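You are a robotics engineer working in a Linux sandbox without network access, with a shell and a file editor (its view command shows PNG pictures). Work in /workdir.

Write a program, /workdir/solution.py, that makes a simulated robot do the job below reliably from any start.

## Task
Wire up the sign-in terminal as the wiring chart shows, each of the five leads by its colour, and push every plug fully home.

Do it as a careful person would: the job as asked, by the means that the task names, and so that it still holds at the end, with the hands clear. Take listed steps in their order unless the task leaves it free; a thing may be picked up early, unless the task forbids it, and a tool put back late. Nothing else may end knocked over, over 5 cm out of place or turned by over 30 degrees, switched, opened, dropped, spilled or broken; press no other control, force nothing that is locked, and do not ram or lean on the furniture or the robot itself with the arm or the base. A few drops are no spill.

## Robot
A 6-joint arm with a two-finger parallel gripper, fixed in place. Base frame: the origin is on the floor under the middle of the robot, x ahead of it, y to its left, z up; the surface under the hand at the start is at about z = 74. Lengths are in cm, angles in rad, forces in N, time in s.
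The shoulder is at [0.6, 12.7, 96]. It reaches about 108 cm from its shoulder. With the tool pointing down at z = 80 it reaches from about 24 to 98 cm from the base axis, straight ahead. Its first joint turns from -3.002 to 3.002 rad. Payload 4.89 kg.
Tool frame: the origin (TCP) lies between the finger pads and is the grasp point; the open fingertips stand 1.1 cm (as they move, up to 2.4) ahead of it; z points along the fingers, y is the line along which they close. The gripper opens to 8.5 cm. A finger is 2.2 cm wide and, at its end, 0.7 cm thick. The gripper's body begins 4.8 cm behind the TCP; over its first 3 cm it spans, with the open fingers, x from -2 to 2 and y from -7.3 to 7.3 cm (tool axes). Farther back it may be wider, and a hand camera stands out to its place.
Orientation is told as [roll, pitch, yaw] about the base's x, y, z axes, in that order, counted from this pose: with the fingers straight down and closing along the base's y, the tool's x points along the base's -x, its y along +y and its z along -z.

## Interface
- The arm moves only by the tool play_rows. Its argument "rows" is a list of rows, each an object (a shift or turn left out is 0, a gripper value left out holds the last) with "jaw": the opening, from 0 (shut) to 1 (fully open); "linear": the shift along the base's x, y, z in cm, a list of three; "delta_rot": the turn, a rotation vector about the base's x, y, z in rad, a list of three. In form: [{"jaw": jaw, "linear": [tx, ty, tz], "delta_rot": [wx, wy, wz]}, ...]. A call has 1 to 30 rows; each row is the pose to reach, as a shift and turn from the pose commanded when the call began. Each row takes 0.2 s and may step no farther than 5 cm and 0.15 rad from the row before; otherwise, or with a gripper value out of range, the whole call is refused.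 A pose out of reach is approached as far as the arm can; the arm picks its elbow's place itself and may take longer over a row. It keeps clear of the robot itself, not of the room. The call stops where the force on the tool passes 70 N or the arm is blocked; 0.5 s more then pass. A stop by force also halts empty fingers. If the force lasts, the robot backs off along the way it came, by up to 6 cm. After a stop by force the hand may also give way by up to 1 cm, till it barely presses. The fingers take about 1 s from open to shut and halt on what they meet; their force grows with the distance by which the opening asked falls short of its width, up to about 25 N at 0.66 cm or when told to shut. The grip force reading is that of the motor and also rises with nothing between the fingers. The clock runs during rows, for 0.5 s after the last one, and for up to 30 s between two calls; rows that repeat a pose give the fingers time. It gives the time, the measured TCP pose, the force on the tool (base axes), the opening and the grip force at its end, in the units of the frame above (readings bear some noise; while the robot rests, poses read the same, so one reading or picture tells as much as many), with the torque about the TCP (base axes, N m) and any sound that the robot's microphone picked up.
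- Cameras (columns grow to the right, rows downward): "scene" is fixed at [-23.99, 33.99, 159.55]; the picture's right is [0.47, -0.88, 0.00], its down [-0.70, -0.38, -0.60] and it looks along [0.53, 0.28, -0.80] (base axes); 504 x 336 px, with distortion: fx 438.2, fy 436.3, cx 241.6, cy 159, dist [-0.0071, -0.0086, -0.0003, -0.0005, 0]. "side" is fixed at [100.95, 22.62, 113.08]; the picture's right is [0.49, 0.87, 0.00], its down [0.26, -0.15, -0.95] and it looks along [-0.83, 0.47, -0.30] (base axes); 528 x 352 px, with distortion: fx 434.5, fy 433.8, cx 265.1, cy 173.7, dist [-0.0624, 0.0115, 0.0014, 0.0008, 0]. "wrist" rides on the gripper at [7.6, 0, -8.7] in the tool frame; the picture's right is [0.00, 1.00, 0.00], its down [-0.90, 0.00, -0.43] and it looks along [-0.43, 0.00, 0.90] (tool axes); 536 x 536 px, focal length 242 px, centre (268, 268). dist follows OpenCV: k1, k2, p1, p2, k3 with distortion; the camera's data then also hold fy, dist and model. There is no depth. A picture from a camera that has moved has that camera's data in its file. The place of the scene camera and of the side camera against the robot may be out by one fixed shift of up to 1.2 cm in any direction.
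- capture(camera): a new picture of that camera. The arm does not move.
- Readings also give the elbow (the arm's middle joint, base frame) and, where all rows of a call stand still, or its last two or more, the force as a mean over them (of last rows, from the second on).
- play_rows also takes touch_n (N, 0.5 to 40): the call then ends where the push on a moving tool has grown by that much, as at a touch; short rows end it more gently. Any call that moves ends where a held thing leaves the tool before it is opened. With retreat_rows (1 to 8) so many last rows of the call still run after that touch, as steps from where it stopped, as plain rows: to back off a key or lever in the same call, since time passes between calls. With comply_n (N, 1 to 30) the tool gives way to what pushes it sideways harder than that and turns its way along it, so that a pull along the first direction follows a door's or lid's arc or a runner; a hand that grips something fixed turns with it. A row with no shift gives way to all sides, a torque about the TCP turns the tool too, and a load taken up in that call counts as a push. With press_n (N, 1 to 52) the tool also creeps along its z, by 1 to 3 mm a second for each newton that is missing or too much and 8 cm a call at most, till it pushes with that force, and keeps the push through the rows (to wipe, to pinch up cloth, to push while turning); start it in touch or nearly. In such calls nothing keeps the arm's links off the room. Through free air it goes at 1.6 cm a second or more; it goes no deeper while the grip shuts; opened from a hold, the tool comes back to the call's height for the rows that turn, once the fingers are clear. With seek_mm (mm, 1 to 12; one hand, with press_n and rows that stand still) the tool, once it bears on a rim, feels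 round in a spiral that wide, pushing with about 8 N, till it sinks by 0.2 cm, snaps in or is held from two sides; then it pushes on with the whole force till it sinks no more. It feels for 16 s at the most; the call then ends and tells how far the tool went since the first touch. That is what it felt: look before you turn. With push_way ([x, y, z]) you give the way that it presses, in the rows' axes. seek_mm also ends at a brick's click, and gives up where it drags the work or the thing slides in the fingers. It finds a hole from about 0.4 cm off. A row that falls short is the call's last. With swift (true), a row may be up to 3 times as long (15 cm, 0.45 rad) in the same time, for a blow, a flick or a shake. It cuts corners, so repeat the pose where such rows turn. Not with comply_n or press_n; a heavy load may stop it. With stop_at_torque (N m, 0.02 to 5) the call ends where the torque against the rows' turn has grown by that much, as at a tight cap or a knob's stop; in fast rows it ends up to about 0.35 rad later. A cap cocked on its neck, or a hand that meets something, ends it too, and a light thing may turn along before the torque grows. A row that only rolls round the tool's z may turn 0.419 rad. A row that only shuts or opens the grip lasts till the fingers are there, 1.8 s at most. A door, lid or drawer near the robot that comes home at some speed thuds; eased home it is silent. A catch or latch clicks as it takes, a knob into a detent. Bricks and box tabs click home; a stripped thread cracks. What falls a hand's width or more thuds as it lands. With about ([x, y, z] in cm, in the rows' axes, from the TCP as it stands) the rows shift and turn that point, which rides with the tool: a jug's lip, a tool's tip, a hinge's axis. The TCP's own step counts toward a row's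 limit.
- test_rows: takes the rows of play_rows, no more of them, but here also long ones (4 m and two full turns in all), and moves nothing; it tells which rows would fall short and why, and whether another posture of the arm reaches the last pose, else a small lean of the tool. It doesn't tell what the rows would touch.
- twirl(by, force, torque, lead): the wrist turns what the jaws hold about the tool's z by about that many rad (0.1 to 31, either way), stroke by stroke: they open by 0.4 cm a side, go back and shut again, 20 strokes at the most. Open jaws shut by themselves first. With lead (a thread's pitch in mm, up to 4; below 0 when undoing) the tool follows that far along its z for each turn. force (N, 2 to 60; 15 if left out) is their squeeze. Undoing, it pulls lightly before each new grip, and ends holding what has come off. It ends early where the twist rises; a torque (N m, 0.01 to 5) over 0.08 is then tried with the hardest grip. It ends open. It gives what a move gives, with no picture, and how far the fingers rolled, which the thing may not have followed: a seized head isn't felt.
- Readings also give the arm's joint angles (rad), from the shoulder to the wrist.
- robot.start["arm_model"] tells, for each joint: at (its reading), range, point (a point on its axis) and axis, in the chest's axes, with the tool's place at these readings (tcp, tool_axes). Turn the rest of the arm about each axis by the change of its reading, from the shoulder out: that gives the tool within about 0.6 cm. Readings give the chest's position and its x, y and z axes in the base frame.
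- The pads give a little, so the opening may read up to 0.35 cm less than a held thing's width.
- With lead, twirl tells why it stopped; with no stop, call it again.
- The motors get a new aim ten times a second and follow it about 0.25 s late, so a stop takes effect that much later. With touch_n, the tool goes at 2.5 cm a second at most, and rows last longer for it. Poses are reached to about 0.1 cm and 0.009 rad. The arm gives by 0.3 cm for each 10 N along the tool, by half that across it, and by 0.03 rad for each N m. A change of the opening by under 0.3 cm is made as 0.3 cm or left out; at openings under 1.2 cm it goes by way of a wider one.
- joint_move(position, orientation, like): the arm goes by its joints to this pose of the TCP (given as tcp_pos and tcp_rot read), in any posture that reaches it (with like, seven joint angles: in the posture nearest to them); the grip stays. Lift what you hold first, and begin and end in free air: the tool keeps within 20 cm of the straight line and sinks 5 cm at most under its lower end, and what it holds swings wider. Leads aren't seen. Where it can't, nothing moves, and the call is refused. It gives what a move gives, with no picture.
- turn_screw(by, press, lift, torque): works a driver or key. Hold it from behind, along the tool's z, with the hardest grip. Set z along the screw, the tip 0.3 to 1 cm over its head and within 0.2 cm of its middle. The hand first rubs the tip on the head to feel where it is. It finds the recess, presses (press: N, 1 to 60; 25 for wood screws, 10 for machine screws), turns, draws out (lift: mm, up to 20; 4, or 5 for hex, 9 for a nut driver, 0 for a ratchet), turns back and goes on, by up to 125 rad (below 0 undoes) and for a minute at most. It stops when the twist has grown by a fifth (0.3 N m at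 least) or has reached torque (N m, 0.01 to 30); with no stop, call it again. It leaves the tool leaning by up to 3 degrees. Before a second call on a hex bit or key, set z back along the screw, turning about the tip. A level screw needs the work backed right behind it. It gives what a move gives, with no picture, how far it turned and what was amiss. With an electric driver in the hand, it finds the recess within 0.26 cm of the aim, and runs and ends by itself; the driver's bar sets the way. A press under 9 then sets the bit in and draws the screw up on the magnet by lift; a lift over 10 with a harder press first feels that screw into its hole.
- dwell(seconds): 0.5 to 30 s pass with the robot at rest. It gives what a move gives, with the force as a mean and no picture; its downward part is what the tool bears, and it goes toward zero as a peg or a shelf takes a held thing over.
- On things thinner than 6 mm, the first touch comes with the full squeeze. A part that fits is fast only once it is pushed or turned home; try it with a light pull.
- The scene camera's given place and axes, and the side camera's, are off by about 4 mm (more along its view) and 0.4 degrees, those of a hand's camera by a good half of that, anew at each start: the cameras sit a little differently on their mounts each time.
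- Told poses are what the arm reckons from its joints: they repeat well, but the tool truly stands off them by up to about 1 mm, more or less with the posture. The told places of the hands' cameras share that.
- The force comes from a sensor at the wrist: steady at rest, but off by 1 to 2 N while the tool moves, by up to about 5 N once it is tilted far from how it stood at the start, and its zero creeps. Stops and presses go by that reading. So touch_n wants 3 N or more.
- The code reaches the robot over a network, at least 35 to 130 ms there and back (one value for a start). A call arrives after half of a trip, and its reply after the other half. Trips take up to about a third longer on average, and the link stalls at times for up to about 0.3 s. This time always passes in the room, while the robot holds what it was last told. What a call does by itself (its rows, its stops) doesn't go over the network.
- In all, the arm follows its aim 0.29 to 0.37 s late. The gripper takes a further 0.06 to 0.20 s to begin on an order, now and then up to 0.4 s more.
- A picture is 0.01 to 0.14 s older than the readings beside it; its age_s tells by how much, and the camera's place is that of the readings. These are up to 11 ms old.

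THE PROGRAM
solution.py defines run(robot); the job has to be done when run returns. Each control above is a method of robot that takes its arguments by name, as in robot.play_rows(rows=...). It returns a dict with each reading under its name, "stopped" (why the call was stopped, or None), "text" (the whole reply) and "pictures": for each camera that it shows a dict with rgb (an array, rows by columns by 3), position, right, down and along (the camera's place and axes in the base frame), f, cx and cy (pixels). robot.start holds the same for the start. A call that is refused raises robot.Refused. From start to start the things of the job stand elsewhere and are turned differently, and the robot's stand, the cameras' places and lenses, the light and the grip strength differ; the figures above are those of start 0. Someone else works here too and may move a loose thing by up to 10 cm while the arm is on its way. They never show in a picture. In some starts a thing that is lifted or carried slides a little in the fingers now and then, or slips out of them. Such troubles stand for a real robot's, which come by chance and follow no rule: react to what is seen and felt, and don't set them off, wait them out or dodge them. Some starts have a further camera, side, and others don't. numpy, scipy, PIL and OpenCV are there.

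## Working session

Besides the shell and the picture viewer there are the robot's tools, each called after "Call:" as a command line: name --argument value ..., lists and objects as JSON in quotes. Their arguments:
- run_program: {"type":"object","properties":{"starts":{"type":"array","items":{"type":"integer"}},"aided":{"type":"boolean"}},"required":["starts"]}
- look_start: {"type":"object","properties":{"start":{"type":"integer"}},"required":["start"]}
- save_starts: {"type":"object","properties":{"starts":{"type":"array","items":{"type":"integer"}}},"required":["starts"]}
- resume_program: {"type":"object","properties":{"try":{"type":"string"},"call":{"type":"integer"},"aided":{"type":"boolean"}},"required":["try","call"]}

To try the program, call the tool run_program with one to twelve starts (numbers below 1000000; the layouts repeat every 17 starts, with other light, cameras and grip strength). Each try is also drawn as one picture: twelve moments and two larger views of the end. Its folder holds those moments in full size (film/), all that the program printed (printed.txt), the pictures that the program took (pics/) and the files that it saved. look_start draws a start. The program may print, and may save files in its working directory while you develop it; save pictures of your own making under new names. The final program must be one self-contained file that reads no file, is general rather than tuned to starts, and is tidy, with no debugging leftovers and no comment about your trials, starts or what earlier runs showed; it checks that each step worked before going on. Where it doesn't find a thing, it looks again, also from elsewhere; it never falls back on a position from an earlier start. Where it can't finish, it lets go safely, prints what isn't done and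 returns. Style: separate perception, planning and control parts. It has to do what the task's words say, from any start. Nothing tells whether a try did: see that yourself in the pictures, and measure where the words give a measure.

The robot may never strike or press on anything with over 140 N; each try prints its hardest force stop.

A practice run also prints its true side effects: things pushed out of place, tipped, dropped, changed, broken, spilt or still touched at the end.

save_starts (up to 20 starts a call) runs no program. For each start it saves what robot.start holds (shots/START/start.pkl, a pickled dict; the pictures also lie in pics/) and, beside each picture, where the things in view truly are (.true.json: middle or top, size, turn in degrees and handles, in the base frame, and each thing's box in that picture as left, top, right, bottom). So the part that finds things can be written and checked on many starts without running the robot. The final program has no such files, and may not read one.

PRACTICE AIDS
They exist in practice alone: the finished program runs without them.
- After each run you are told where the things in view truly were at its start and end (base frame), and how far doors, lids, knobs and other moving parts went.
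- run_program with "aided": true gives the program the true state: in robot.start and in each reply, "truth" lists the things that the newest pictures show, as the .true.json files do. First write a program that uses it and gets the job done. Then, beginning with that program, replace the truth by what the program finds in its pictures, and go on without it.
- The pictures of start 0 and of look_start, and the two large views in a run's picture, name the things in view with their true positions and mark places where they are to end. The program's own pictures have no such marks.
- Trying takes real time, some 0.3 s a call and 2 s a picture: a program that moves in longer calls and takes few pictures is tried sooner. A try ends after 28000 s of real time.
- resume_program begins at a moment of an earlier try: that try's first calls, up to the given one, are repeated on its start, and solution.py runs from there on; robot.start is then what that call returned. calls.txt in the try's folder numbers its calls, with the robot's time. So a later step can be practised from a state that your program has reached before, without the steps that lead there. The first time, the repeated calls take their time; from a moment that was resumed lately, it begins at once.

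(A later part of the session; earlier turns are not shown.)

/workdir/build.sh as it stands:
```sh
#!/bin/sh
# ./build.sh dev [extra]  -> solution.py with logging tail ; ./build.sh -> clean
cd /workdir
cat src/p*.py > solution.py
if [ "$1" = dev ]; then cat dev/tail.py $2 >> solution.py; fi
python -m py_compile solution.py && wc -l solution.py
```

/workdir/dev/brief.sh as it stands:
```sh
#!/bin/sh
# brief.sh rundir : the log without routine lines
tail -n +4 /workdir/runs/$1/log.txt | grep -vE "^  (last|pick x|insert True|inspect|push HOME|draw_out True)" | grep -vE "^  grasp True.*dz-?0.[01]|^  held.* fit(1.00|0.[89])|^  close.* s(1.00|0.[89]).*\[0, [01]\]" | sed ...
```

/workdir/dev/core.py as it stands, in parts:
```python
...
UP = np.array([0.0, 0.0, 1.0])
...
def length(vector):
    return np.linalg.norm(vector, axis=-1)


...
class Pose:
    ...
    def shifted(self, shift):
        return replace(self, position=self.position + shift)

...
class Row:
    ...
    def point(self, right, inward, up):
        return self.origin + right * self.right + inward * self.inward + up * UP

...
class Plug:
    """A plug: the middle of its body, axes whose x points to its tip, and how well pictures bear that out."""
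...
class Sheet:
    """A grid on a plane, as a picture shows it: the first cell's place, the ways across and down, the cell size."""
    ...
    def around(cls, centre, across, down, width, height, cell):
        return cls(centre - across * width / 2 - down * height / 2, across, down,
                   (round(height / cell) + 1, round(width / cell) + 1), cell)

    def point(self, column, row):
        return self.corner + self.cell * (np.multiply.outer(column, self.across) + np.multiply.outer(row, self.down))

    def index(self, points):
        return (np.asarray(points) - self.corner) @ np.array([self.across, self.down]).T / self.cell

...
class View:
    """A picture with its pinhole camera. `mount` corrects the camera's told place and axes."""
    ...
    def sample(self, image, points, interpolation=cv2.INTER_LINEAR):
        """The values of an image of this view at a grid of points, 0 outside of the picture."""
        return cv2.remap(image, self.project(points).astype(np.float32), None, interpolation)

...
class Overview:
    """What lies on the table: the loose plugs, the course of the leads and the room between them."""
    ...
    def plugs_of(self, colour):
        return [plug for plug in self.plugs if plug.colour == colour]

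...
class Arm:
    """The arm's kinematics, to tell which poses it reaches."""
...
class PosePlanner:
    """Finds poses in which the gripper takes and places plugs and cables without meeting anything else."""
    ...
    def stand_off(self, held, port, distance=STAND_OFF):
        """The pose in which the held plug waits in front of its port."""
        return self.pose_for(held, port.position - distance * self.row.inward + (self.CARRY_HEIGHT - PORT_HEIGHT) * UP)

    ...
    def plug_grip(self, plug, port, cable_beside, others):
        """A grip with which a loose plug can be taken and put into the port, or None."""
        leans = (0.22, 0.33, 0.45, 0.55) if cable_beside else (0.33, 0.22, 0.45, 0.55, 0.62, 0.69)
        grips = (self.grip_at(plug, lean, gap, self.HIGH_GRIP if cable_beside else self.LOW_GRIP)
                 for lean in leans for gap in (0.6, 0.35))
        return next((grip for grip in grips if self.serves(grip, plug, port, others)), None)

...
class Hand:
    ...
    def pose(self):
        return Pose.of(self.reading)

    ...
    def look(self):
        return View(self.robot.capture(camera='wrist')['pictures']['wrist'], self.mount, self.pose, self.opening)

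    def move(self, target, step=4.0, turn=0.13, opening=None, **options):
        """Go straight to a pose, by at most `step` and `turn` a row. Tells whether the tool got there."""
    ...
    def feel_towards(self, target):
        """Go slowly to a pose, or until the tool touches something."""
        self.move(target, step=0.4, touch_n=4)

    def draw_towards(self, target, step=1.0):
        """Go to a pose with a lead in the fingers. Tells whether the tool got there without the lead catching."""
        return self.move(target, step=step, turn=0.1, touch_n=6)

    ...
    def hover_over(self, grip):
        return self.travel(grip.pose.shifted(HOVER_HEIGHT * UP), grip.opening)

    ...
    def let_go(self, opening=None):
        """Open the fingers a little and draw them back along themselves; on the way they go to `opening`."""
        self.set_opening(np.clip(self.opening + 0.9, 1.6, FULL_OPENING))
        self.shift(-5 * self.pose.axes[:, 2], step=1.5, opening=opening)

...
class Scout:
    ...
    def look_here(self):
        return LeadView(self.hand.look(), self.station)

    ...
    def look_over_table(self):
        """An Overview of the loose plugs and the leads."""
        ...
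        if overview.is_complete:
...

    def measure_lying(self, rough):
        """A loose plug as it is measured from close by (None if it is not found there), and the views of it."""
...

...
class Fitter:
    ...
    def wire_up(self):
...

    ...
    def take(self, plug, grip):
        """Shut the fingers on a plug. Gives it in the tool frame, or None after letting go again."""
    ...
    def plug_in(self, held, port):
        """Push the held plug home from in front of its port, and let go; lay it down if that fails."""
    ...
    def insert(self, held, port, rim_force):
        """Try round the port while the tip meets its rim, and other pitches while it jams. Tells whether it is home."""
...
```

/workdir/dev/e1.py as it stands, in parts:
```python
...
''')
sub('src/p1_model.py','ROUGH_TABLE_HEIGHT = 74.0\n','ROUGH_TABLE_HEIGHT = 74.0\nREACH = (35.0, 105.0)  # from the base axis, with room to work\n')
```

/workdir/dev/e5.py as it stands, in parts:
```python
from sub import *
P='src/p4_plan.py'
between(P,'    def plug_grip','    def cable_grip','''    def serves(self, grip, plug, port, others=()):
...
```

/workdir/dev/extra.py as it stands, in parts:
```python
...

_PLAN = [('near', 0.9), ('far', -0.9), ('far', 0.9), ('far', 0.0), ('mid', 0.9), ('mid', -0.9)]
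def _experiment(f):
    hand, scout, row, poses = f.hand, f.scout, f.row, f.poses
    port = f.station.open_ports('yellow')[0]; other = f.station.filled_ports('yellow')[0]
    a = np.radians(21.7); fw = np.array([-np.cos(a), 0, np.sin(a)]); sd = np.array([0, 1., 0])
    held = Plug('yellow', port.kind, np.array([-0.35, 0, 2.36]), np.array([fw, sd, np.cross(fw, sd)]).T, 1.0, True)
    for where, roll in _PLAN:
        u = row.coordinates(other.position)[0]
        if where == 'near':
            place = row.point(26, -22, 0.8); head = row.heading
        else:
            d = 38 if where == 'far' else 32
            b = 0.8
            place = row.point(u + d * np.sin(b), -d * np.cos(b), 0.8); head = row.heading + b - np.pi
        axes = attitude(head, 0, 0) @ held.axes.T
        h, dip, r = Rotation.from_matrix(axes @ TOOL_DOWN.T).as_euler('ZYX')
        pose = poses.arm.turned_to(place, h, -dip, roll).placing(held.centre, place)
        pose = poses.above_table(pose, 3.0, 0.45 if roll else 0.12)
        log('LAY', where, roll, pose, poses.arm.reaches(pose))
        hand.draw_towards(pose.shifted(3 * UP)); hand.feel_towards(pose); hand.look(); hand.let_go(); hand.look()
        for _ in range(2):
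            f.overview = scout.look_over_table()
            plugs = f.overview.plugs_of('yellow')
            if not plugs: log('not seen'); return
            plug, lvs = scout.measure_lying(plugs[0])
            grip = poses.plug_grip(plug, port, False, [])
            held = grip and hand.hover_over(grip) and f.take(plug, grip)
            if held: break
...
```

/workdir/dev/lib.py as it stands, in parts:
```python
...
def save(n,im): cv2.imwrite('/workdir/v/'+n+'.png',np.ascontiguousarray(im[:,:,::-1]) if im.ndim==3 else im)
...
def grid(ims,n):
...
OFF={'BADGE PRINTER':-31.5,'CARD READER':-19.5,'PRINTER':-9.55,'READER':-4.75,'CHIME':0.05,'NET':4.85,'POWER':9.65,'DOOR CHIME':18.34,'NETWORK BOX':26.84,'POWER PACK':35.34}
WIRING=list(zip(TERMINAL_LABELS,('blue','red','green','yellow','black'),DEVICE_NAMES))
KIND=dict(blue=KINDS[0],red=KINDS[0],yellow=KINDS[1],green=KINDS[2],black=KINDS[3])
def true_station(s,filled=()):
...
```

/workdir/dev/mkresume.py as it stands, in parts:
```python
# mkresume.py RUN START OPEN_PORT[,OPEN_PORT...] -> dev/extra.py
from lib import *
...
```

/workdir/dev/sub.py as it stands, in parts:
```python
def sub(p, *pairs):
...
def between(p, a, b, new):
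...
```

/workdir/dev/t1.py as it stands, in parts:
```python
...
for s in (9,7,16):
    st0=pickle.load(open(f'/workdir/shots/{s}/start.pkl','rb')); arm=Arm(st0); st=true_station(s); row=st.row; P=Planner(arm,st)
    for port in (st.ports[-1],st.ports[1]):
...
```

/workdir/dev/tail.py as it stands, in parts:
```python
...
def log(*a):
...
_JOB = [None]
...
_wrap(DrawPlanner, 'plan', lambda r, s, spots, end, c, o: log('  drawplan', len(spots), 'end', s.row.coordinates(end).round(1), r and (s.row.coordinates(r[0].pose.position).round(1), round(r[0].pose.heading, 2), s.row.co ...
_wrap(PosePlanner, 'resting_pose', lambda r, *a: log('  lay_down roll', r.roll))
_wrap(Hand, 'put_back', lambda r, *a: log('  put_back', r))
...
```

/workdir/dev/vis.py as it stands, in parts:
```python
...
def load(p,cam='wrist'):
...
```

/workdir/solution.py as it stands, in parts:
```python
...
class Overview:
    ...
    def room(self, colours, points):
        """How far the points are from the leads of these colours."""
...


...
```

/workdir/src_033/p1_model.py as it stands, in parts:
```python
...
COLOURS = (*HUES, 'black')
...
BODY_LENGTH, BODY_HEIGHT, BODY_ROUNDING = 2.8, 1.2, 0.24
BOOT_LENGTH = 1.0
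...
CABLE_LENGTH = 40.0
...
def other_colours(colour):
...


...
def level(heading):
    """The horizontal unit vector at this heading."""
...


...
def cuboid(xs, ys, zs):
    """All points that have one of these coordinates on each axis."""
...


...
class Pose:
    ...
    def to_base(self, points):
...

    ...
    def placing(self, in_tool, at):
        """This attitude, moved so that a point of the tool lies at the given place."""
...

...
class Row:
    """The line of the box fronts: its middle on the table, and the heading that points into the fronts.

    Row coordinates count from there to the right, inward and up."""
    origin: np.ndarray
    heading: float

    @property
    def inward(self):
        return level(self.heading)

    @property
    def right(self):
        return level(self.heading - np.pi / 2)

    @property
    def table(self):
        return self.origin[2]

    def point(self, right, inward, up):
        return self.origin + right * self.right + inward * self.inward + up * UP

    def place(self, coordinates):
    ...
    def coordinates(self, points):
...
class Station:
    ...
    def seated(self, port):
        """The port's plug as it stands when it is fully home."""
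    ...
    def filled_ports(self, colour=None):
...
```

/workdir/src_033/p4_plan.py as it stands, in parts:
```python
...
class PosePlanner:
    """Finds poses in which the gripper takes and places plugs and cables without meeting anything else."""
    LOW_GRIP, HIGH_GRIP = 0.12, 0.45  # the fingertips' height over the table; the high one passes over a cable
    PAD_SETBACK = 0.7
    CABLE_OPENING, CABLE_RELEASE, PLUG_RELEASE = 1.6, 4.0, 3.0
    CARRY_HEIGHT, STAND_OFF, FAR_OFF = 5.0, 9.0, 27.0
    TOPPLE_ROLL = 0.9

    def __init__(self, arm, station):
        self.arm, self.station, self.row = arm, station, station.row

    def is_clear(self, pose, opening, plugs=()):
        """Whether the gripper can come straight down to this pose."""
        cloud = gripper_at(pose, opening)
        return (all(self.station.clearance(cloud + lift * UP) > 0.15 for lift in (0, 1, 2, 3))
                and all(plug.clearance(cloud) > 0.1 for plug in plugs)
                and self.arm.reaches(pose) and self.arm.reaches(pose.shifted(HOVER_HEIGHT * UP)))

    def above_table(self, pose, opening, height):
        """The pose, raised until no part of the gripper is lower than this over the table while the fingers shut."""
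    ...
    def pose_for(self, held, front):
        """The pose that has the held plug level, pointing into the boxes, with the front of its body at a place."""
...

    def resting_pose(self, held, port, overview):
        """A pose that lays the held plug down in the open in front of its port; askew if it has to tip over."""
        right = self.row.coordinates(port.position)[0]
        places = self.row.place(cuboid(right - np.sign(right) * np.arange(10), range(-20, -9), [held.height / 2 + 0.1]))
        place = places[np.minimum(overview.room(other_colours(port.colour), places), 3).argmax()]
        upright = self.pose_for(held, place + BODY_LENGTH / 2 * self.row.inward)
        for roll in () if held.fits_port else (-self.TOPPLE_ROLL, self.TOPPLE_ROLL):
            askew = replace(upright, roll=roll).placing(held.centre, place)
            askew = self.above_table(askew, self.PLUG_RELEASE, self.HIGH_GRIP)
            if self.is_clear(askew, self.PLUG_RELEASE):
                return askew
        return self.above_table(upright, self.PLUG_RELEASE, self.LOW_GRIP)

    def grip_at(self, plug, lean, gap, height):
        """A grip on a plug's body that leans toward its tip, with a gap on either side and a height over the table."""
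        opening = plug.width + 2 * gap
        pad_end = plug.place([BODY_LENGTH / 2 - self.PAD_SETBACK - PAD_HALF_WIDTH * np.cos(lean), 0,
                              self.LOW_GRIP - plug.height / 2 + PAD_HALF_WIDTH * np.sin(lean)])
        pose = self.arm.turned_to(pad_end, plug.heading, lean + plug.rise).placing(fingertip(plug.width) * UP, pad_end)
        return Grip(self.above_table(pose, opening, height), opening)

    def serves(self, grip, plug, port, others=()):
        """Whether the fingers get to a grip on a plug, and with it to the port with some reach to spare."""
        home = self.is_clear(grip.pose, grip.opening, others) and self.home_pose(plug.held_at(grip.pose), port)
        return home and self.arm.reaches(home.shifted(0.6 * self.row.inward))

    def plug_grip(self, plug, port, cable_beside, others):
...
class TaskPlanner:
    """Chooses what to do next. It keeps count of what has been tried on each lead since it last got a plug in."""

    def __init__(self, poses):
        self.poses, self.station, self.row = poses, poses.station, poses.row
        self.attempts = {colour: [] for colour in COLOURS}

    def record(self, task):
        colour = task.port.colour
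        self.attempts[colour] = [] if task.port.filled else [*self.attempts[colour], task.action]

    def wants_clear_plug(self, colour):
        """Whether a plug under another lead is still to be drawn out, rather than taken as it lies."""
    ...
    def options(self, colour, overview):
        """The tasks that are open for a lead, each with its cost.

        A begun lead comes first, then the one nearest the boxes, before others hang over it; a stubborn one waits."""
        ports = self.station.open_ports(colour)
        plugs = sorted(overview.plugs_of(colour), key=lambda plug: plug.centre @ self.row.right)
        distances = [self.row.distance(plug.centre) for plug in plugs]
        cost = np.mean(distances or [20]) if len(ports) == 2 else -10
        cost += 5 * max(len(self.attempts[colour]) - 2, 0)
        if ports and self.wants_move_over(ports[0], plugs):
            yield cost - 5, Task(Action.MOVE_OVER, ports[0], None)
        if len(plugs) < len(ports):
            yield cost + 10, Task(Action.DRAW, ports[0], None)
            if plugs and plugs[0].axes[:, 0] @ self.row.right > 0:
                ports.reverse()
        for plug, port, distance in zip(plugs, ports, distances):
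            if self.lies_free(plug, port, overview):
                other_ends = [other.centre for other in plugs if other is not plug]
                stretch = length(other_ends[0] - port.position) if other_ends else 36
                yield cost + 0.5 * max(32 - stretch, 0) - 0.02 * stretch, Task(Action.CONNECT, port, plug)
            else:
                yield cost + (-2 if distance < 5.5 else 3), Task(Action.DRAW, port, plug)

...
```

View /workdir/v/o.png

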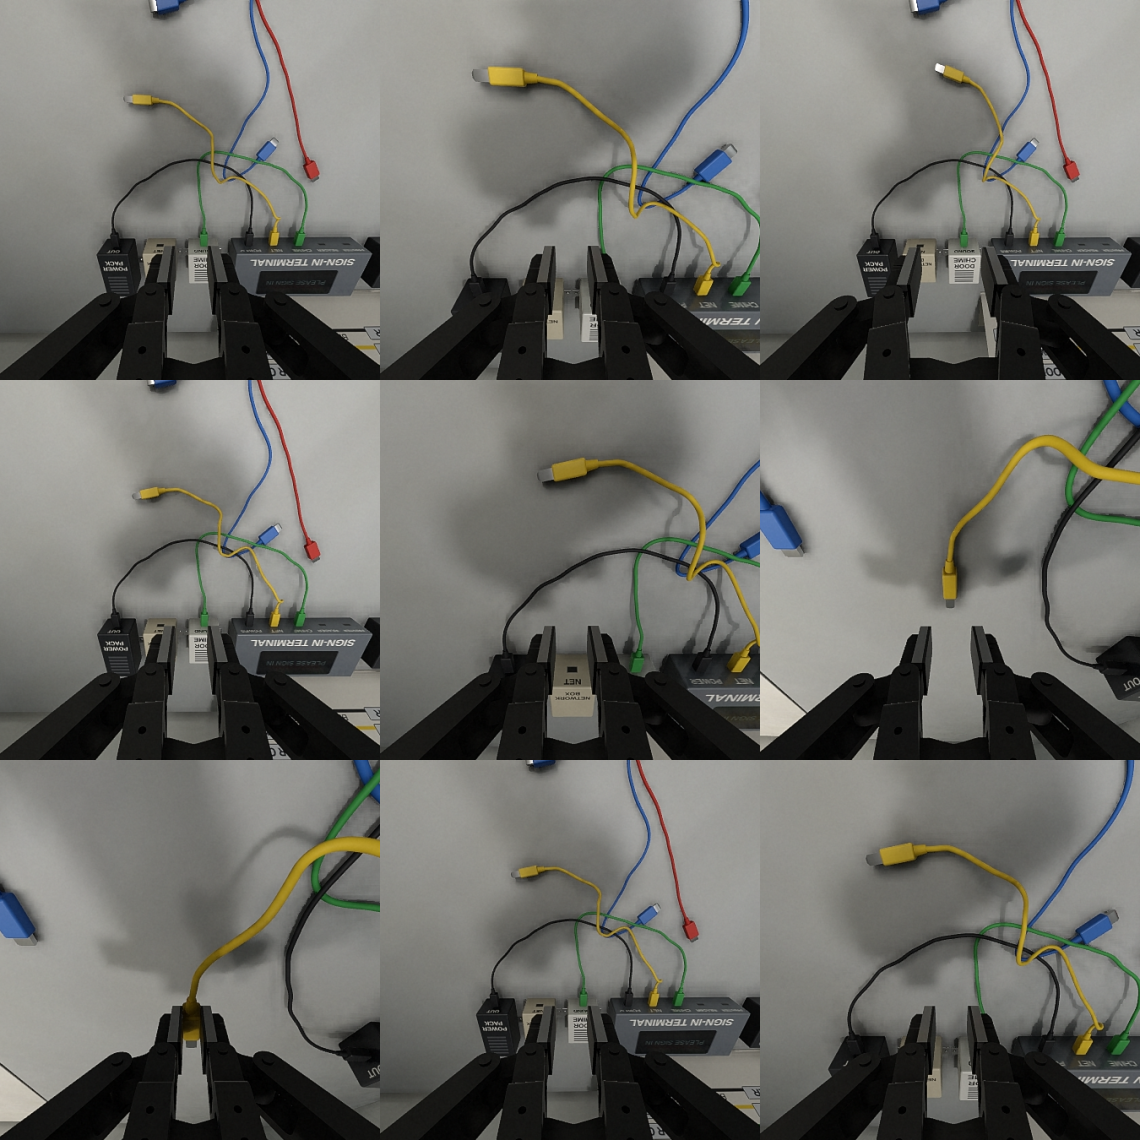

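View /workdir/runs/035_start137/film.png

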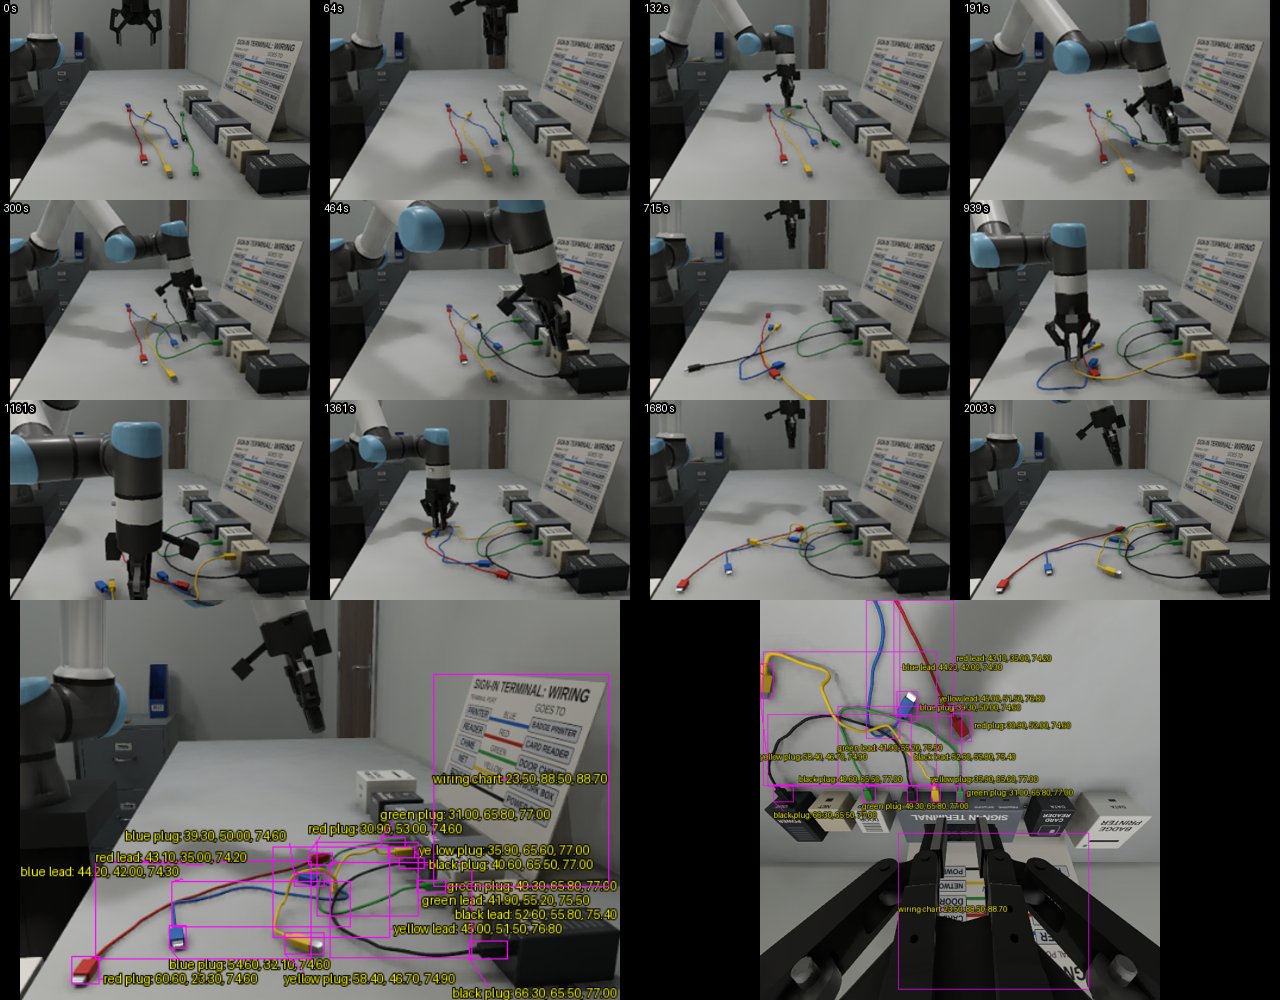

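```bash
cd /workdir/dev && python - <<'E'
s=open('extra.py').read()
s=s.replace("_PLAN = [('near', 0.9), ('far', -0.9), ('far', 0.9), ('far', 0.0), ('mid', 0.9), ('mid', -0.9)]","_PLAN = [('mid', 0.0), ('far', 0.0), ('far', 0.0), ('far', 0.9)]")
s=s.replace("d = 38 if where == 'far' else 32","d = 45 if where == 'far' else 41").replace("b = 0.8","b = 0.55")
s=s.replace("hand.draw_towards(pose.shifted(3 * UP)); hand.feel_towards(pose);","hand.draw_towards(pose.shifted(3 * UP)); log('force', hand.reading['wrist_force']); hand.feel_towards(hand.pose.shifted(-3 * UP));")
open('extra.py','w').write(s)
E
cd .. && ./build.sh dev dev/extra.py
```

```text
1956 solution.py
```

Call:
resume_program --try "033_start137" --call 941

```text
start 137: the program ran to its end; ended at 1993 s after 87 calls; force stops 0; side effects: none; picture: runs/036_start137/film.png
truly, at the start (base frame, cm): blue lead middle [21.5, 50.4, 74.2]; blue plug middle [42.7, 55.3, 74.6], turned -87.0 degrees; blue plug middle [0.5, 43.9, 74.6], turned 103.0 degrees; red lead middle [29.2, 44.7, 74.2]; red plug middle [7.1, 44.0, 74.6], turned 92.0 degrees; red plug middle [51.4, 45.5, 74.6], turned -88.0 degrees; green lead middle [37.2, 60.4, 74.2]; green plug middle [59.3, 56.7, 74.6], turned -99.0 degrees; green plug middle [15.1, 64.1, 74.6], turned 80.0 degrees; yellow lead middle [35.9, 49.1, 74.3]; yellow plug middle [14.2, 51.4, 74.7], turned 72.0 degrees; yellow plug middle [58.1, 50.6, 74.6], turned -87.0 degrees; black lead middle [17.3, 60.0, 74.2]; black plug middle [39.4, 59.0, 74.6], turned -93.0 degrees; black plug middle [-4.9, 61.0, 74.6], turned 87.0 degrees
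truly, at the end (base frame, cm): blue lead middle [44.0, 41.9, 74.3]; blue plug middle [54.1, 32.5, 74.6], turned -76.0 degrees; blue plug middle [39.3, 49.9, 74.6], turned 140.0 degrees; red lead middle [43.0, 35.0, 74.2]; red plug middle [30.9, 53.0, 74.6], turned 34.0 degrees; red plug middle [60.5, 23.3, 74.6], turned -101.0 degrees; green lead middle [41.9, 55.2, 75.5]; green plug middle [49.3, 65.8, 77.0], turned 0.0 degrees; green plug middle [31.0, 65.8, 77.0], turned 0.0 degrees; yellow lead middle [46.6, 55.9, 76.3]; yellow plug middle [57.8, 65.7, 77.0], turned 0.0 degrees; yellow plug middle [35.9, 65.6, 77.0], turned 3.0 degrees; black lead middle [52.6, 55.8, 75.4]; black plug middle [40.6, 65.5, 77.0], turned 0.0 degrees; black plug middle [66.3, 65.5, 77.0], turned 0.0 degrees; wiring chart middle [23.5, 88.5, 88.7], turned 1.0 degrees
```

```bash
cd /workdir; cat $(ls -d runs/* | tail -1)/log.txt | cut -c1-220
```

```text
LAY mid 0.0 Pose(position=([56.56, 32.96, 76.8 ]), heading=(-1.0205591831913714), lean=(0.3787364476827695), roll=0.0) True
force [-0.1, -0.3, 0.5]
  close yellow [ 21.8 -30.7   0.6] h-26 r1 roll4 s0.99  cov/beside [0, 0]
  grasp True lean0.35 roll0.00 open2.6 dz0.03 w 1.21 27.2
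  pick x-0.38 z2.39 lean18.9 s0.99
RESULT mid 0.0 on_side True
LAY far 0.0 Pose(position=([58.69, 29.49, 76.88]), heading=(-1.0205591831913718), lean=(0.3298255435842645), roll=0.0) True
force [-1.8, 1.1, 1.3]
  close yellow [ 26.8 -35.2   0.8] h-48 r-7 roll-12 s0.88  cov/beside [0, 0]
  grasp True lean0.22 roll0.00 open2.6 dz0.02 w 1.41 26.1
  pick x-0.33 z2.47 lean18.7 s0.88
RESULT far 0.0 on_side False
  held t1955 v19 x-0.36 z2.51 lean21.0 s1.00 fit1.00  rise -2 y0.01 roll-1 w 1.41
  push HOME [ 0.08 -0.02] r-1 -1.13/2 -0.98/3 -0.90/4 -0.86/6 -0.64/4 -0.59/6 -0.58/7 -0.54/9 -0.48/12 -0.41/13 -0.39/15 -0.03/8* 0.03/11 0.03/12 0.03/16 0.04/21 0.04/10
  insert True
FILLED True
END
```

```bash
cd /workdir/dev && python - <<'E'
from sub import *
sub('src/p4_plan.py',
'''    TOPPLE_ROLL = 0.9

    def __init__(self, arm, station):
        self.arm, self.station, self.row = arm, station, station.row
''','''    TAUT_LENGTH, TAUT_TURNS = CABLE_LENGTH - 0.6, (2.5, 2.3, 2.1)

    def __init__(self, arm, station):
        self.arm, self.station, self.row = arm, station, station.row
        self.topple_rolls = [0.9, -0.9]
''',
'''        self.attempts = {colour: [] for colour in COLOURS}
''','''        self.attempts = {colour: [] for colour in COLOURS}
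        self.tasks_spent = dict.fromkeys(COLOURS, 0)
''',
'''        self.attempts[colour] = [] if task.port.filled else [*self.attempts[colour], task.action]
''','''        self.attempts[colour] = [] if task.port.filled else [*self.attempts[colour], task.action]
        self.tasks_spent[colour] += 1
''',
'''        cost += 5 * max(len(self.attempts[colour]) - 2, 0)
''','''        cost += 5 * max(len(self.attempts[colour]) - 2, self.tasks_spent[colour] - 7, 0)
''',
'''It keeps count of what has been tried on each lead since it last got a plug in."""''',
'''A lead's attempts are what has been tried on it since it last got a plug in."""''')
between('src/p4_plan.py','    def resting_pose(','    def grip_at(','''    def resting_pose(self, held, port, overview):
        """A pose that lays the held plug down in the open in front of its port, or one that rights it if need be."""
        right = self.row.coordinates(port.position)[0]
        places = self.row.place(cuboid(right - np.sign(right) * np.arange(10), range(-20, -9), [held.height / 2 + 0.1]))
        place = places[np.minimum(overview.room(other_colours(port.colour), places), 3).argmax()]
        upright = self.pose_for(held, place + BODY_LENGTH / 2 * self.row.inward)
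        poses = () if held.fits_port else self.righting_poses(held, port, upright)
        return next((pose for pose in poses if self.is_clear(pose, self.PLUG_RELEASE)),
                    self.above_table(upright, self.PLUG_RELEASE, self.LOW_GRIP))

    def righting_poses(self, held, port, upright):
        """Poses from which a plug that is held on its side may come to lie flat.

        A lead that is in at its other end untwists when pulled straight. Else the plug is tipped, each way in turn."""
        place = upright.to_base(held.centre)
        for other_port, turn in itertools.product(self.station.filled_ports(port.colour), self.TAUT_TURNS):
            side = np.sign((other_port.position - port.position) @ self.row.right)
            end = self.station.seated(other_port).rear + self.TAUT_LENGTH * level(self.row.heading + side * turn)
            taut = replace(upright, heading=upright.heading + side * (turn - 0.4))
            yield self.above_table(taut.placing(held.rear, np.append(end[:2], place[2])), self.PLUG_RELEASE, 0)
        self.topple_rolls.reverse()
        for roll in self.topple_rolls:
            askew = replace(upright, roll=roll).placing(held.centre, place)
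            yield self.above_table(askew, self.PLUG_RELEASE, self.HIGH_GRIP)

''')
sub('src/p4_plan.py','''            taut = replace(upright, heading=upright.heading + side * (turn - 0.4))
            yield self.above_table(taut.placing(held.rear, np.append(end[:2], place[2])), self.PLUG_RELEASE, 0)
''','''            taut = replace(upright, heading=upright.heading + side * (turn - 0.4))
            taut = taut.placing(held.rear, np.append(end[:2], place[2]))
            yield self.above_table(taut, self.PLUG_RELEASE, self.LOW_GRIP)
''')
sub('src/p1_model.py','''    @property
    def body(self):
''','''    @property
    def rear(self):
        """Where the cable leaves the boot."""
        return self.place([-BODY_LENGTH / 2 - BOOT_LENGTH, 0, 0])

    @property
    def body(self):
''')
sub('dev/tail.py',"log('  lay_down roll', r.roll))","log('  lay_down roll', r.roll, _JOB[0].row.coordinates(r.position).round(1), round(r.heading, 2)))")
E
cd .. && ./build.sh && awk 'length>120' solution.py; cat dev/lib.py | head -50; ls shots
```

```text
1828 solution.py
import glob, os
_src=''.join(open(f).read() for f in sorted(glob.glob('/workdir/src/p*.py')))
open('/workdir/dev/core.py','w').write(_src)
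from core import *
import core, pickle, json, sys, time
np.set_printoptions(precision=2,suppress=True,linewidth=170)
def save(n,im): cv2.imwrite('/workdir/v/'+n+'.png',np.ascontiguousarray(im[:,:,::-1]) if im.ndim==3 else im)
def toolpose(shot):
    M=np.array([shot['right'],shot['down'],shot['along']]).T
    N=np.array([[0,1,0],[-.9026,0,-.4305],[-.4305,0,.9026]]).T
    R=M@N.T; h,p,r=Rotation.from_matrix(R@TOOL_DOWN).as_euler('ZYX')
    return Pose(shot['position']-R@np.array([7.56,0,-8.7]),h,-p,r)
def pv(f,mount=np.zeros(6),opening=8.5):
    s=pickle.load(open(f,'rb'))['pictures']['wrist']; return View(s,mount,toolpose(s),opening)
def grid(ims,n):
    h=max(i.shape[0] for i in ims); w=max(i.shape[1] for i in ims)
    ims=[np.pad(i if i.ndim==3 else np.dstack([i]*3),((0,h-i.shape[0]),(0,w-i.shape[1]),(0,0))) for i in ims]
    ims+=[ims[0]*0]*(-len(ims)%n)
    return np.vstack([np.hstack(ims[i:i+n]) for i in range(0,len(ims),n)])
def rundir(n,s): return glob.glob(f'/workdir/runs/*_start{s}')and [d for d in sorted(glob.glob(f'/workdir/runs/*_start{s}')) if n is None or int(os.path.basename(d)[:3])==n][-1]
def lv(d,i,mount=None):
    r=pickle.load(open(f'{d}/v{i:03d}.pkl','rb')); s=r['shot']; s['rgb']=cv2.imdecode(s['png'],1)
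    v=View(s,r['mount'] if mount is None else mount,Pose(*r['tool']),r['opening']); v.truth=r['truth']; return v
FACE=[77,67,67,67,72,67,67,72,67,67,77,67,77,67,67,67,77]
CX=[26,31,36,36,41,36,36,41,31,46,36,36,31,36,46,41,36]
OFF={'BADGE PRINTER':-31.5,'CARD READER':-19.5,'PRINTER':-9.55,'READER':-4.75,'CHIME':0.05,'NET':4.85,'POWER':9.65,'DOOR CHIME':18.34,'NETWORK BOX':26.84,'POWER PACK':35.34}
WIRING=list(zip(TERMINAL_LABELS,('blue','red','green','yellow','black'),DEVICE_NAMES))
KIND=dict(blue=KINDS[0],red=KINDS[0],yellow=KINDS[1],green=KINDS[2],black=KINDS[3])
def true_station(s,filled=()):
    row=Row(np.array([CX[s%17],FACE[s%17],74.]),np.pi/2)
    return Station(row,[Port(n,row.point(OFF[n],0,3),KIND[c],7.5 if 'BADGE' in n else 6,c,n in filled) for l,c,d in WIRING for n in (l,d)])
def true_plugs(T):
    out=[]
    for t in T:
        if t['name'].endswith(' plug'):
            c=t['name'].split()[0]; h=np.radians(t['yaw']+90); k=KIND[c]
            out.append(Plug(c,k,np.array(t['centre'])+level(h)*(BOOT_LENGTH-k.tip)/2,attitude(h,0,0)))
    return out
PAL=np.array([[255,255,255],[255,0,0],[230,200,0],[0,200,0],[0,0,255],[0,0,0],[190,190,220]],np.uint8)
def drawplug(view,p,half=40,k=5,img=None):
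    c=view.project(p.centre).round().astype(int); im=np.pad(view.rgb if img is None else img,((200,200),(200,200),(0,0)))
    c=np.clip(c,-100,636); im=im[c[1]+200-half:c[1]+200+half,c[0]+200-half:c[0]+200+half]
    im=cv2.resize(im,None,fx=k,fy=k,interpolation=cv2.INTER_CUBIC)
    for part in [p.body,p.ends[0]]:
        q=(view.project(part)-c+half+.5)*k-.5
        cv2.polylines(im,[cv2.convexHull((q*16).astype(np.int32))],True,(255,0,255),1,cv2.LINE_AA,4)
    return im
def station_of(d,filled=()):
    o,h,ps=pickle.load(open(d+'/station.pkl','rb'))
    return Station(Row(o,h),[Port(n,p,KINDS[k],bh,c,n in filled) for n,p,k,bh,c in sorted(ps,key=lambda p:p[1][0])])
0
1
10
11
116
12
120
121
123
127
13
137
14
15
16
2
3
4
5
6
7
8
9
```

```bash
cd /workdir/dev && cat > t40.py <<'E'
from lib import *
for s in range(17):
    start=pickle.load(open(f'/workdir/shots/{s}/start.pkl','rb')); arm=Arm(start); out=[]
    for l,c,d in WIRING:
        if KIND[c].is_round: continue
        for a,b in ((l,d),(d,l)):
            st=true_station(s,(a,)); P=PosePlanner(arm,st); port=[p for p in st.ports if p.name==b][0]
            an=0.35; fw=np.array([-np.cos(an),0,np.sin(an)]); sd=np.array([0,1.,0])
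            held=Plug(c,port.kind,np.array([-0.35,0,2.36]),np.array([fw,sd,np.cross(fw,sd)]).T,1.0,True)
            up=P.pose_for(held,st.row.point(OFF[b],-15,held.height/2+.1))
            ps=list(P.righting_poses(held,port,up)); ok=[P.is_clear(p,3.0) for p in ps]
            i=ok.index(True) if any(ok) else None
            out.append(''.join('x' if o else '.' for o in ok)+(' (%3.0f,%2.0f)'%tuple(ps[i].position[:2]) if i is not None else ''))
    print(s,' '.join(out))
E
python t40.py; python - <<'E'
import sys; sys.path.insert(0,'/workdir/dev')
from lib import *
ims=[]
for s in (0,1,9,4):
    start=pickle.load(open(f'/workdir/shots/{s}/start.pkl','rb')); v=View(start['pictures']['scene'])
    sh=Sheet.around(np.array([35,50,74.]),np.array([1.,0,0]),np.array([0,-1.,0]),160,100,0.3)
    im=np.ascontiguousarray(v.sample(v.rgb,sh.points))
    for y in range(10,50,10): r=int(sh.index(np.array([0,y,74.]))[1]); cv2.line(im,(0,r),(40,r),(255,0,255)); cv2.putText(im,str(y),(42,r),0,.4,(255,0,255))
    for x in range(-40,120,20): c=int(sh.index(np.array([x,0,74.]))[0]); cv2.putText(im,str(x),(c,12),0,.4,(255,0,255))
    ims.append(im)
save('o',grid(ims,2))
E
```

```text
0 xxxxx ( -8,41) xxxxx ( 19,41) xxxxx ( -3,41) xxxxx ( 31,41) xxxxx ( 56,41) .xxxx ( 22,47)
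1 xxxxx ( -3,31) xxxxx ( 24,31) xxxxx (  2,31) xxxxx ( 36,31) xxxxx ( 61,31) .xxxx ( 27,37)
2 xxxxx (  2,31) xxxxx ( 29,31) xxxxx (  7,31) xxxxx ( 41,31) xxxx. ( 66,31) .xxxx ( 32,37)
3 xxxxx (  2,31) xxxxx ( 29,31) xxxxx (  7,31) xxxxx ( 41,31) xxxx. ( 66,31) .xxxx ( 32,37)
4 xxxxx (  7,36) xxxxx ( 34,36) xxxxx ( 12,36) xxxxx ( 46,36) xxxx. ( 71,36) .xxxx ( 37,42)
5 xxxxx (  2,31) xxxxx ( 29,31) xxxxx (  7,31) xxxxx ( 41,31) xxxx. ( 66,31) .xxxx ( 32,37)
6 xxxxx (  2,31) xxxxx ( 29,31) xxxxx (  7,31) xxxxx ( 41,31) xxxx. ( 66,31) .xxxx ( 32,37)
7 xxxxx (  7,36) xxxxx ( 34,36) xxxxx ( 12,36) xxxxx ( 46,36) xxxx. ( 71,36) .xxxx ( 37,42)
8 xxxxx ( -3,31) xxxxx ( 24,31) xxxxx (  2,31) xxxxx ( 36,31) xxxxx ( 61,31) .xxxx ( 27,37)
9 xxxxx ( 12,31) xxxxx ( 39,31) .xxxx ( 11,37) xxxxx ( 51,31) xxxx. ( 76,31) ..xxx ( 38,43)
10 xxxxx (  2,41) xxxxx ( 29,41) xxxxx (  7,41) xxxxx ( 41,41) xxxx. ( 66,41) .xxxx ( 32,47)
11 xxxxx (  2,31) xxxxx ( 29,31) xxxxx (  7,31) xxxxx ( 41,31) xxxx. ( 66,31) .xxxx ( 32,37)
12 xxxxx ( -3,41) xxxxx ( 24,41) xxxxx (  2,41) xxxxx ( 36,41) xxxx. ( 61,41) .xxxx ( 27,47)
13 xxxxx (  2,31) xxxxx ( 29,31) xxxxx (  7,31) xxxxx ( 41,31) xxxx. ( 66,31) .xxxx ( 32,37)
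14 xxxxx ( 12,31) xxxxx ( 39,31) .xxxx ( 11,37) xxxxx ( 51,31) xxxx. ( 76,31) ..xxx ( 38,43)
15 xxxxx (  7,31) xxxxx ( 34,31) xxxxx ( 12,31) xxxxx ( 46,31) xxxx. ( 71,31) ..xxx ( 33,43)
16 xxxxx (  2,41) xxxxx ( 29,41) xxxxx (  7,41) xxxxx ( 41,41) xxxx. ( 66,41) .xxxx ( 32,47)
```

View /workdir/v/o.png

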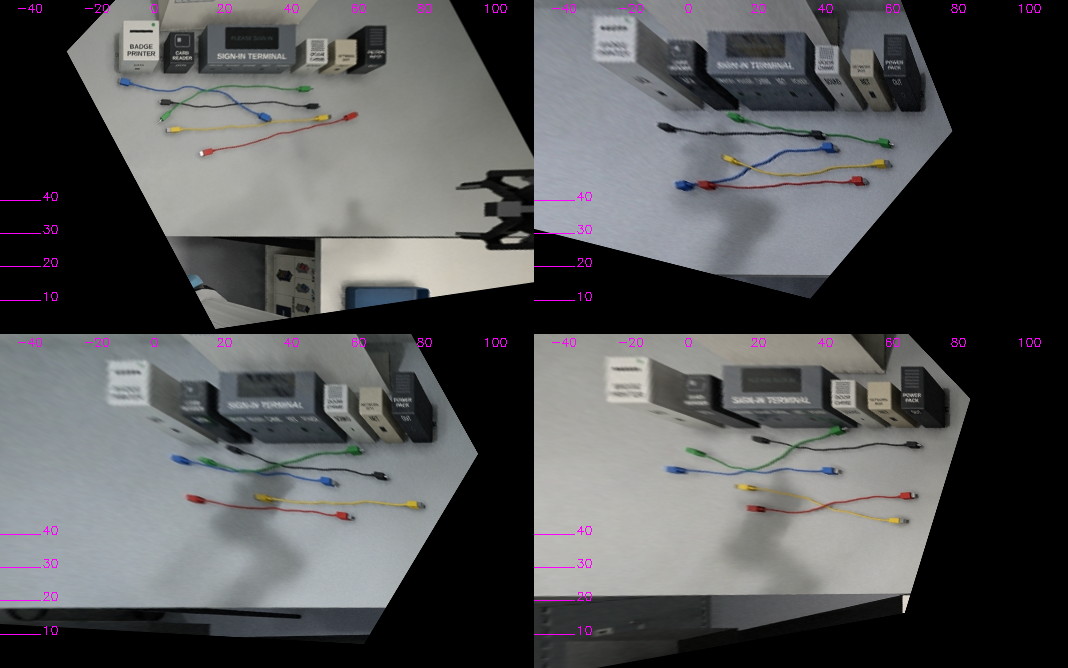

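```bash
cd /workdir/dev && python - <<'E'
s=open('extra.py').read()
s=s[:s.index('    for where, roll in _PLAN:')]+'''    f.overview = Overview([scout.look_here()], f.station)
    hand.draw_towards(poses.stand_off(held, port)); f.plug_in(held, port)
    f.MOST_TASKS = 40
    f.wire_up()
'''
open('extra.py','w').write(s)
E
cd .. && ./build.sh dev dev/extra.py
```

```text
1953 solution.py
```

Call:
resume_program --try "033_start137" --call 941

```text
start 137: the program ran to its end; ended at 3197 s after 721 calls; force stops 0; side effects: none; picture: runs/037_start137/film.png
truly, at the start (base frame, cm): blue lead middle [21.5, 50.4, 74.2]; blue plug middle [42.7, 55.3, 74.6], turned -87.0 degrees; blue plug middle [0.5, 43.9, 74.6], turned 103.0 degrees; red lead middle [29.2, 44.7, 74.2]; red plug middle [7.1, 44.0, 74.6], turned 92.0 degrees; red plug middle [51.4, 45.5, 74.6], turned -88.0 degrees; green lead middle [37.2, 60.4, 74.2]; green plug middle [59.3, 56.7, 74.6], turned -99.0 degrees; green plug middle [15.1, 64.1, 74.6], turned 80.0 degrees; yellow lead middle [35.9, 49.1, 74.3]; yellow plug middle [14.2, 51.4, 74.7], turned 72.0 degrees; yellow plug middle [58.1, 50.6, 74.6], turned -87.0 degrees; black lead middle [17.3, 60.0, 74.2]; black plug middle [39.4, 59.0, 74.6], turned -93.0 degrees; black plug middle [-4.9, 61.0, 74.6], turned 87.0 degrees
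truly, at the end (base frame, cm): blue lead middle [10.3, 55.3, 75.7]; blue plug middle [-0.5, 65.6, 77.0], turned 0.0 degrees; blue plug middle [21.4, 65.5, 77.0], turned 180.0 degrees; red lead middle [18.2, 54.2, 75.3]; red plug middle [11.5, 65.5, 77.0], turned 0.0 degrees; red plug middle [26.3, 65.5, 77.0], turned 0.0 degrees; green lead middle [42.0, 55.1, 75.2]; green plug middle [49.3, 65.8, 77.0], turned 0.0 degrees; green plug middle [31.0, 65.8, 77.0], turned 0.0 degrees; yellow lead middle [46.5, 56.1, 76.7]; yellow plug middle [57.9, 65.7, 77.0], turned 0.0 degrees; yellow plug middle [35.8, 65.7, 77.0], turned 0.0 degrees; black lead middle [52.6, 55.7, 75.4]; black plug middle [40.6, 65.5, 77.0], turned 0.0 degrees; black plug middle [66.3, 65.5, 77.0], turned 0.0 degrees; wiring chart middle [23.5, 88.5, 88.7], turned 1.0 degrees
```

```bash
cd /workdir; dev/brief.sh $(ls runs | tail -1) 170 | grep -v drawplan
```

```text
 lay_down roll -1.1102230246251565e-16 [ 29.5 -36. 2.9] -0.53
TASK t1881 v5 NETWORK BOX DRAW yellow [ 27.1 -33.6 0.9] h-29 r-2 s0.93 seen 5 of 5 sb0
TASK t1933 v12 NETWORK BOX connect yellow [ 15.2 -33.8 0.7] h-38 r-3 s1.00 seen 5 of 5 sb1
 lay_down roll -0.004408118121931093 [ 29.5 -35.9 3. ] -0.53
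TASK t2004 v21 NETWORK BOX DRAW yellow [ 26.2 -33. 0.8] h-17 r-1 s0.91 seen 5 of 5 sb2
TASK t2056 v28 NETWORK BOX connect yellow [ 14.5 -34. 0.7] h-41 r0 s0.94 seen 5 of 5 sb3
 lay_down roll 0.016561829557479757 [ 29.8 -36.1 3.1] -0.53
TASK t2128 v37 NETWORK BOX DRAW yellow [ 27.1 -33.2 0.7] h-19 r-0 s0.98 seen 5 of 5 sb4
TASK t2177 v44 NETWORK BOX connect yellow [ 15.3 -34. 0.6] h-39 r-4 s0.97 seen 5 of 5 sb5
 lay_down roll -0.014512910818914704 [ 29.5 -36. 2.9] -0.52
TASK t2249 v53 NETWORK BOX DRAW yellow [ 26.3 -33.2 0.6] h-23 r-1 s0.88 seen 5 of 5 sb6
TASK t2307 v60 NETWORK BOX MOVE None seen 5 of 5 sb7
 t2328 heard: pop
 reseat True NET False NETWORK BOX True
TASK t2399 v67 NET MOVE None seen 5 of 5 sb0
 t2418 heard: pop
 reseat True NETWORK BOX False NET True
TASK t2490 v74 NETWORK BOX connect yellow [ 15.3 -34.1 0.7] h-129 r-3 s0.90 seen 5 of 5 sb0
TASK t2574 v84 CARD READER connect red [ -0.1 -13.9 0.7] h123 r-0 s1.00 seen 4 of 4 sb0
TASK t2649 v94 READER connect red [ 7.7 -35.2 0.7] h-44 r3 s0.97 seen 3 of 3 sb0
 insert False
 insert False
 lay_down roll -0.006990772660757427 [ -4.7 -20.1 3.2] 1.57
TASK t2713 v105 READER connect red [ -4. -19.9 0.7] h66 r-0 s1.00 seen 3 of 3 sb1
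TASK t2783 v115 BADGE PRINTER DRAW blue [ 7.9 -16.9 0.6] h-135 r0 s0.93 seen 2 of 2 sb0
TASK t2824 v122 PRINTER connect blue [ 19.4 -35.1 0.7] h41 r1 s1.00 seen 2 of 2 sb1
TASK t2900 v130 BADGE PRINTER DRAW blue [ 10.1 -17.4 0.7] h146 r1 s0.96 seen 1 of 1 sb0
TASK t2940 v135 BADGE PRINTER connect blue [ 3.3 -26.2 1. ] h70 r-3 s0.73 seen 1 of 1 sb1
 close blue [ 3.6 -26.2 1.3] h89 r-25 s0.71 [0, 0]
TASK t2989 v143 BADGE PRINTER MOVE None seen 1 of 1 sb2
 t3006 heard: pop
 reseat True PRINTER False BADGE PRINTER True
TASK t3068 v148 PRINTER DRAW blue [ -8.6 -27.4 0.6] h-81 r2 s0.92 seen 1 of 1 sb0
TASK t3111 v153 PRINTER connect blue [-20.6 -27.5 0.6] h-55 r-0 s1.00 seen 1 of 1 sb1
END
```

```bash
cd /workdir/dev && grep -A12 "TASK t2649" ../runs/037_start137/log.txt | cut -c1-200; python - <<'E'
s=open('extra.py').read()
s=s[:s.index('    f.overview = Overview([scout.look_here()]')]+'''    for L, roll in _PLAN2:
        upright = poses.pose_for(held, row.point(26, -15, 0.8))
        side, turn = -1, 2.5
        end = f.station.seated(other).rear + L * level(row.heading + side * turn)
        taut = replace(upright, heading=upright.heading + side * (turn - 0.4), roll=roll)
        taut = poses.above_table(taut.placing(held.rear, np.append(end[:2], 74.8)), 3.0, 0.12)
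        pre = taut.shifted(-3 * level(row.heading + side * turn))
        hand.draw_towards(pre.shifted(3 * UP)); hand.feel_towards(pre.shifted(0.3 * UP))
        for k in range(1, 11):
            hand.move(pre.shifted(0.3 * UP + 0.3 * k * level(row.heading + side * turn)))
            F = np.array(hand.reading['wrist_force'])
            log('L %.2f' % length(hand.pose.to_base(held.rear) - f.station.seated(other).rear), F, hand.reading['ft_torque'])
            if length(F) > 6: break
        hand.look(); hand.let_go(); hand.look()
        for _ in range(2):
            f.overview = scout.look_over_table()
            plugs = f.overview.plugs_of('yellow')
            if not plugs: log('not seen'); return
            plug, lvs = scout.measure_lying(plugs[0])
            grip = poses.plug_grip(plug, port, False, [])
            if not grip: log('no grip'); return
            held = grip and hand.hover_over(grip) and f.take(plug, grip)
            if held: break
        else:
            return
        log('RESULT', L, roll, 'on_side', held.on_side)
        hand.draw_towards(grip.pose.shifted(5 * UP))
        if not held.on_side: return
_PLAN2 = [(41.5, 0), (41.5, 0.6), (41.5, -0.5)]
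'''
open('extra.py','w').write(s)
E
cd .. && ./build.sh dev dev/extra.py
```

```text
TASK t2649 v94 READER connect red [  7.7 -35.2   0.7] h-44 r3 roll4 s0.97 seen 3 of 3 setbacks 0
  close red [  7.7 -35.2   0.6] h-43 r1 roll4 s0.99  cov/beside [0, 1]
  last [ 0.01 -0.03  0.  ] s1.00
  grasp True lean0.23 roll0.00 open2.9 dz-0.02 w 1.67 25.1
  pick x-0.31 z2.59 lean12.4 s0.99
  held t2672 v99 x0.43 z2.56 lean10.8 s1.00 fit1.00  rise 3 y-0.02 roll0 w 1.67
  held t2685 v100 x0.42 z2.50 lean11.2 s0.92 fit0.92  rise -0 y0.06 roll0 w 1.72
  insert False
  held t2687 v101 x0.43 z2.49 lean11.8 s0.90 fit0.90  rise -1 y0.07 roll0 w 1.72
  insert False
  lay_down roll -0.006990772660757427 [ -4.7 -20.1   3.2] 1.57
TASK t2713 v105 READER connect red [ -4.  -19.9   0.7] h66 r-0 roll4 s1.00 seen 3 of 3 setbacks 1
  close red [ -4.  -19.9   0.7] h66 r-1 roll-2 s1.00  cov/beside [0, 0]
1978 solution.py
```

Call:
resume_program --try "033_start137" --call 941

```text
start 137: the program ran to its end; ended at 2022 s after 107 calls; force stops 0; side effects: sign yellow lead a is still touched; picture: runs/038_start137/film.png
truly, at the start (base frame, cm): blue lead middle [21.5, 50.4, 74.2]; blue plug middle [42.7, 55.3, 74.6], turned -87.0 degrees; blue plug middle [0.5, 43.9, 74.6], turned 103.0 degrees; red lead middle [29.2, 44.7, 74.2]; red plug middle [7.1, 44.0, 74.6], turned 92.0 degrees; red plug middle [51.4, 45.5, 74.6], turned -88.0 degrees; green lead middle [37.2, 60.4, 74.2]; green plug middle [59.3, 56.7, 74.6], turned -99.0 degrees; green plug middle [15.1, 64.1, 74.6], turned 80.0 degrees; yellow lead middle [35.9, 49.1, 74.3]; yellow plug middle [14.2, 51.4, 74.7], turned 72.0 degrees; yellow plug middle [58.1, 50.6, 74.6], turned -87.0 degrees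; black lead middle [17.3, 60.0, 74.2]; black plug middle [39.4, 59.0, 74.6], turned -93.0 degrees; black plug middle [-4.9, 61.0, 74.6], turned 87.0 degrees
truly, at the end (base frame, cm): blue lead middle [44.2, 42.0, 74.3]; blue plug middle [54.5, 32.4, 74.6], turned -78.0 degrees; blue plug middle [39.3, 50.0, 74.6], turned 141.0 degrees; red lead middle [43.1, 35.0, 74.2]; red plug middle [30.9, 53.0, 74.6], turned 34.0 degrees; red plug middle [60.6, 23.3, 74.6], turned -99.0 degrees; green lead middle [41.9, 55.2, 75.5]; green plug middle [49.3, 65.8, 77.0], turned 0.0 degrees; green plug middle [31.0, 65.8, 77.0], turned 0.0 degrees; yellow lead middle [31.4, 51.2, 85.3]; yellow plug middle [30.9, 53.1, 95.6], turned -73.0 degrees; yellow plug middle [36.0, 65.4, 77.0], turned 7.0 degrees; black lead middle [52.5, 55.8, 75.4]; black plug middle [40.6, 65.5, 77.0], turned 0.0 degrees; black plug middle [66.3, 65.5, 77.0], turned 0.0 degrees; wiring chart middle [23.5, 88.5, 88.7], turned 1.0 degrees
```

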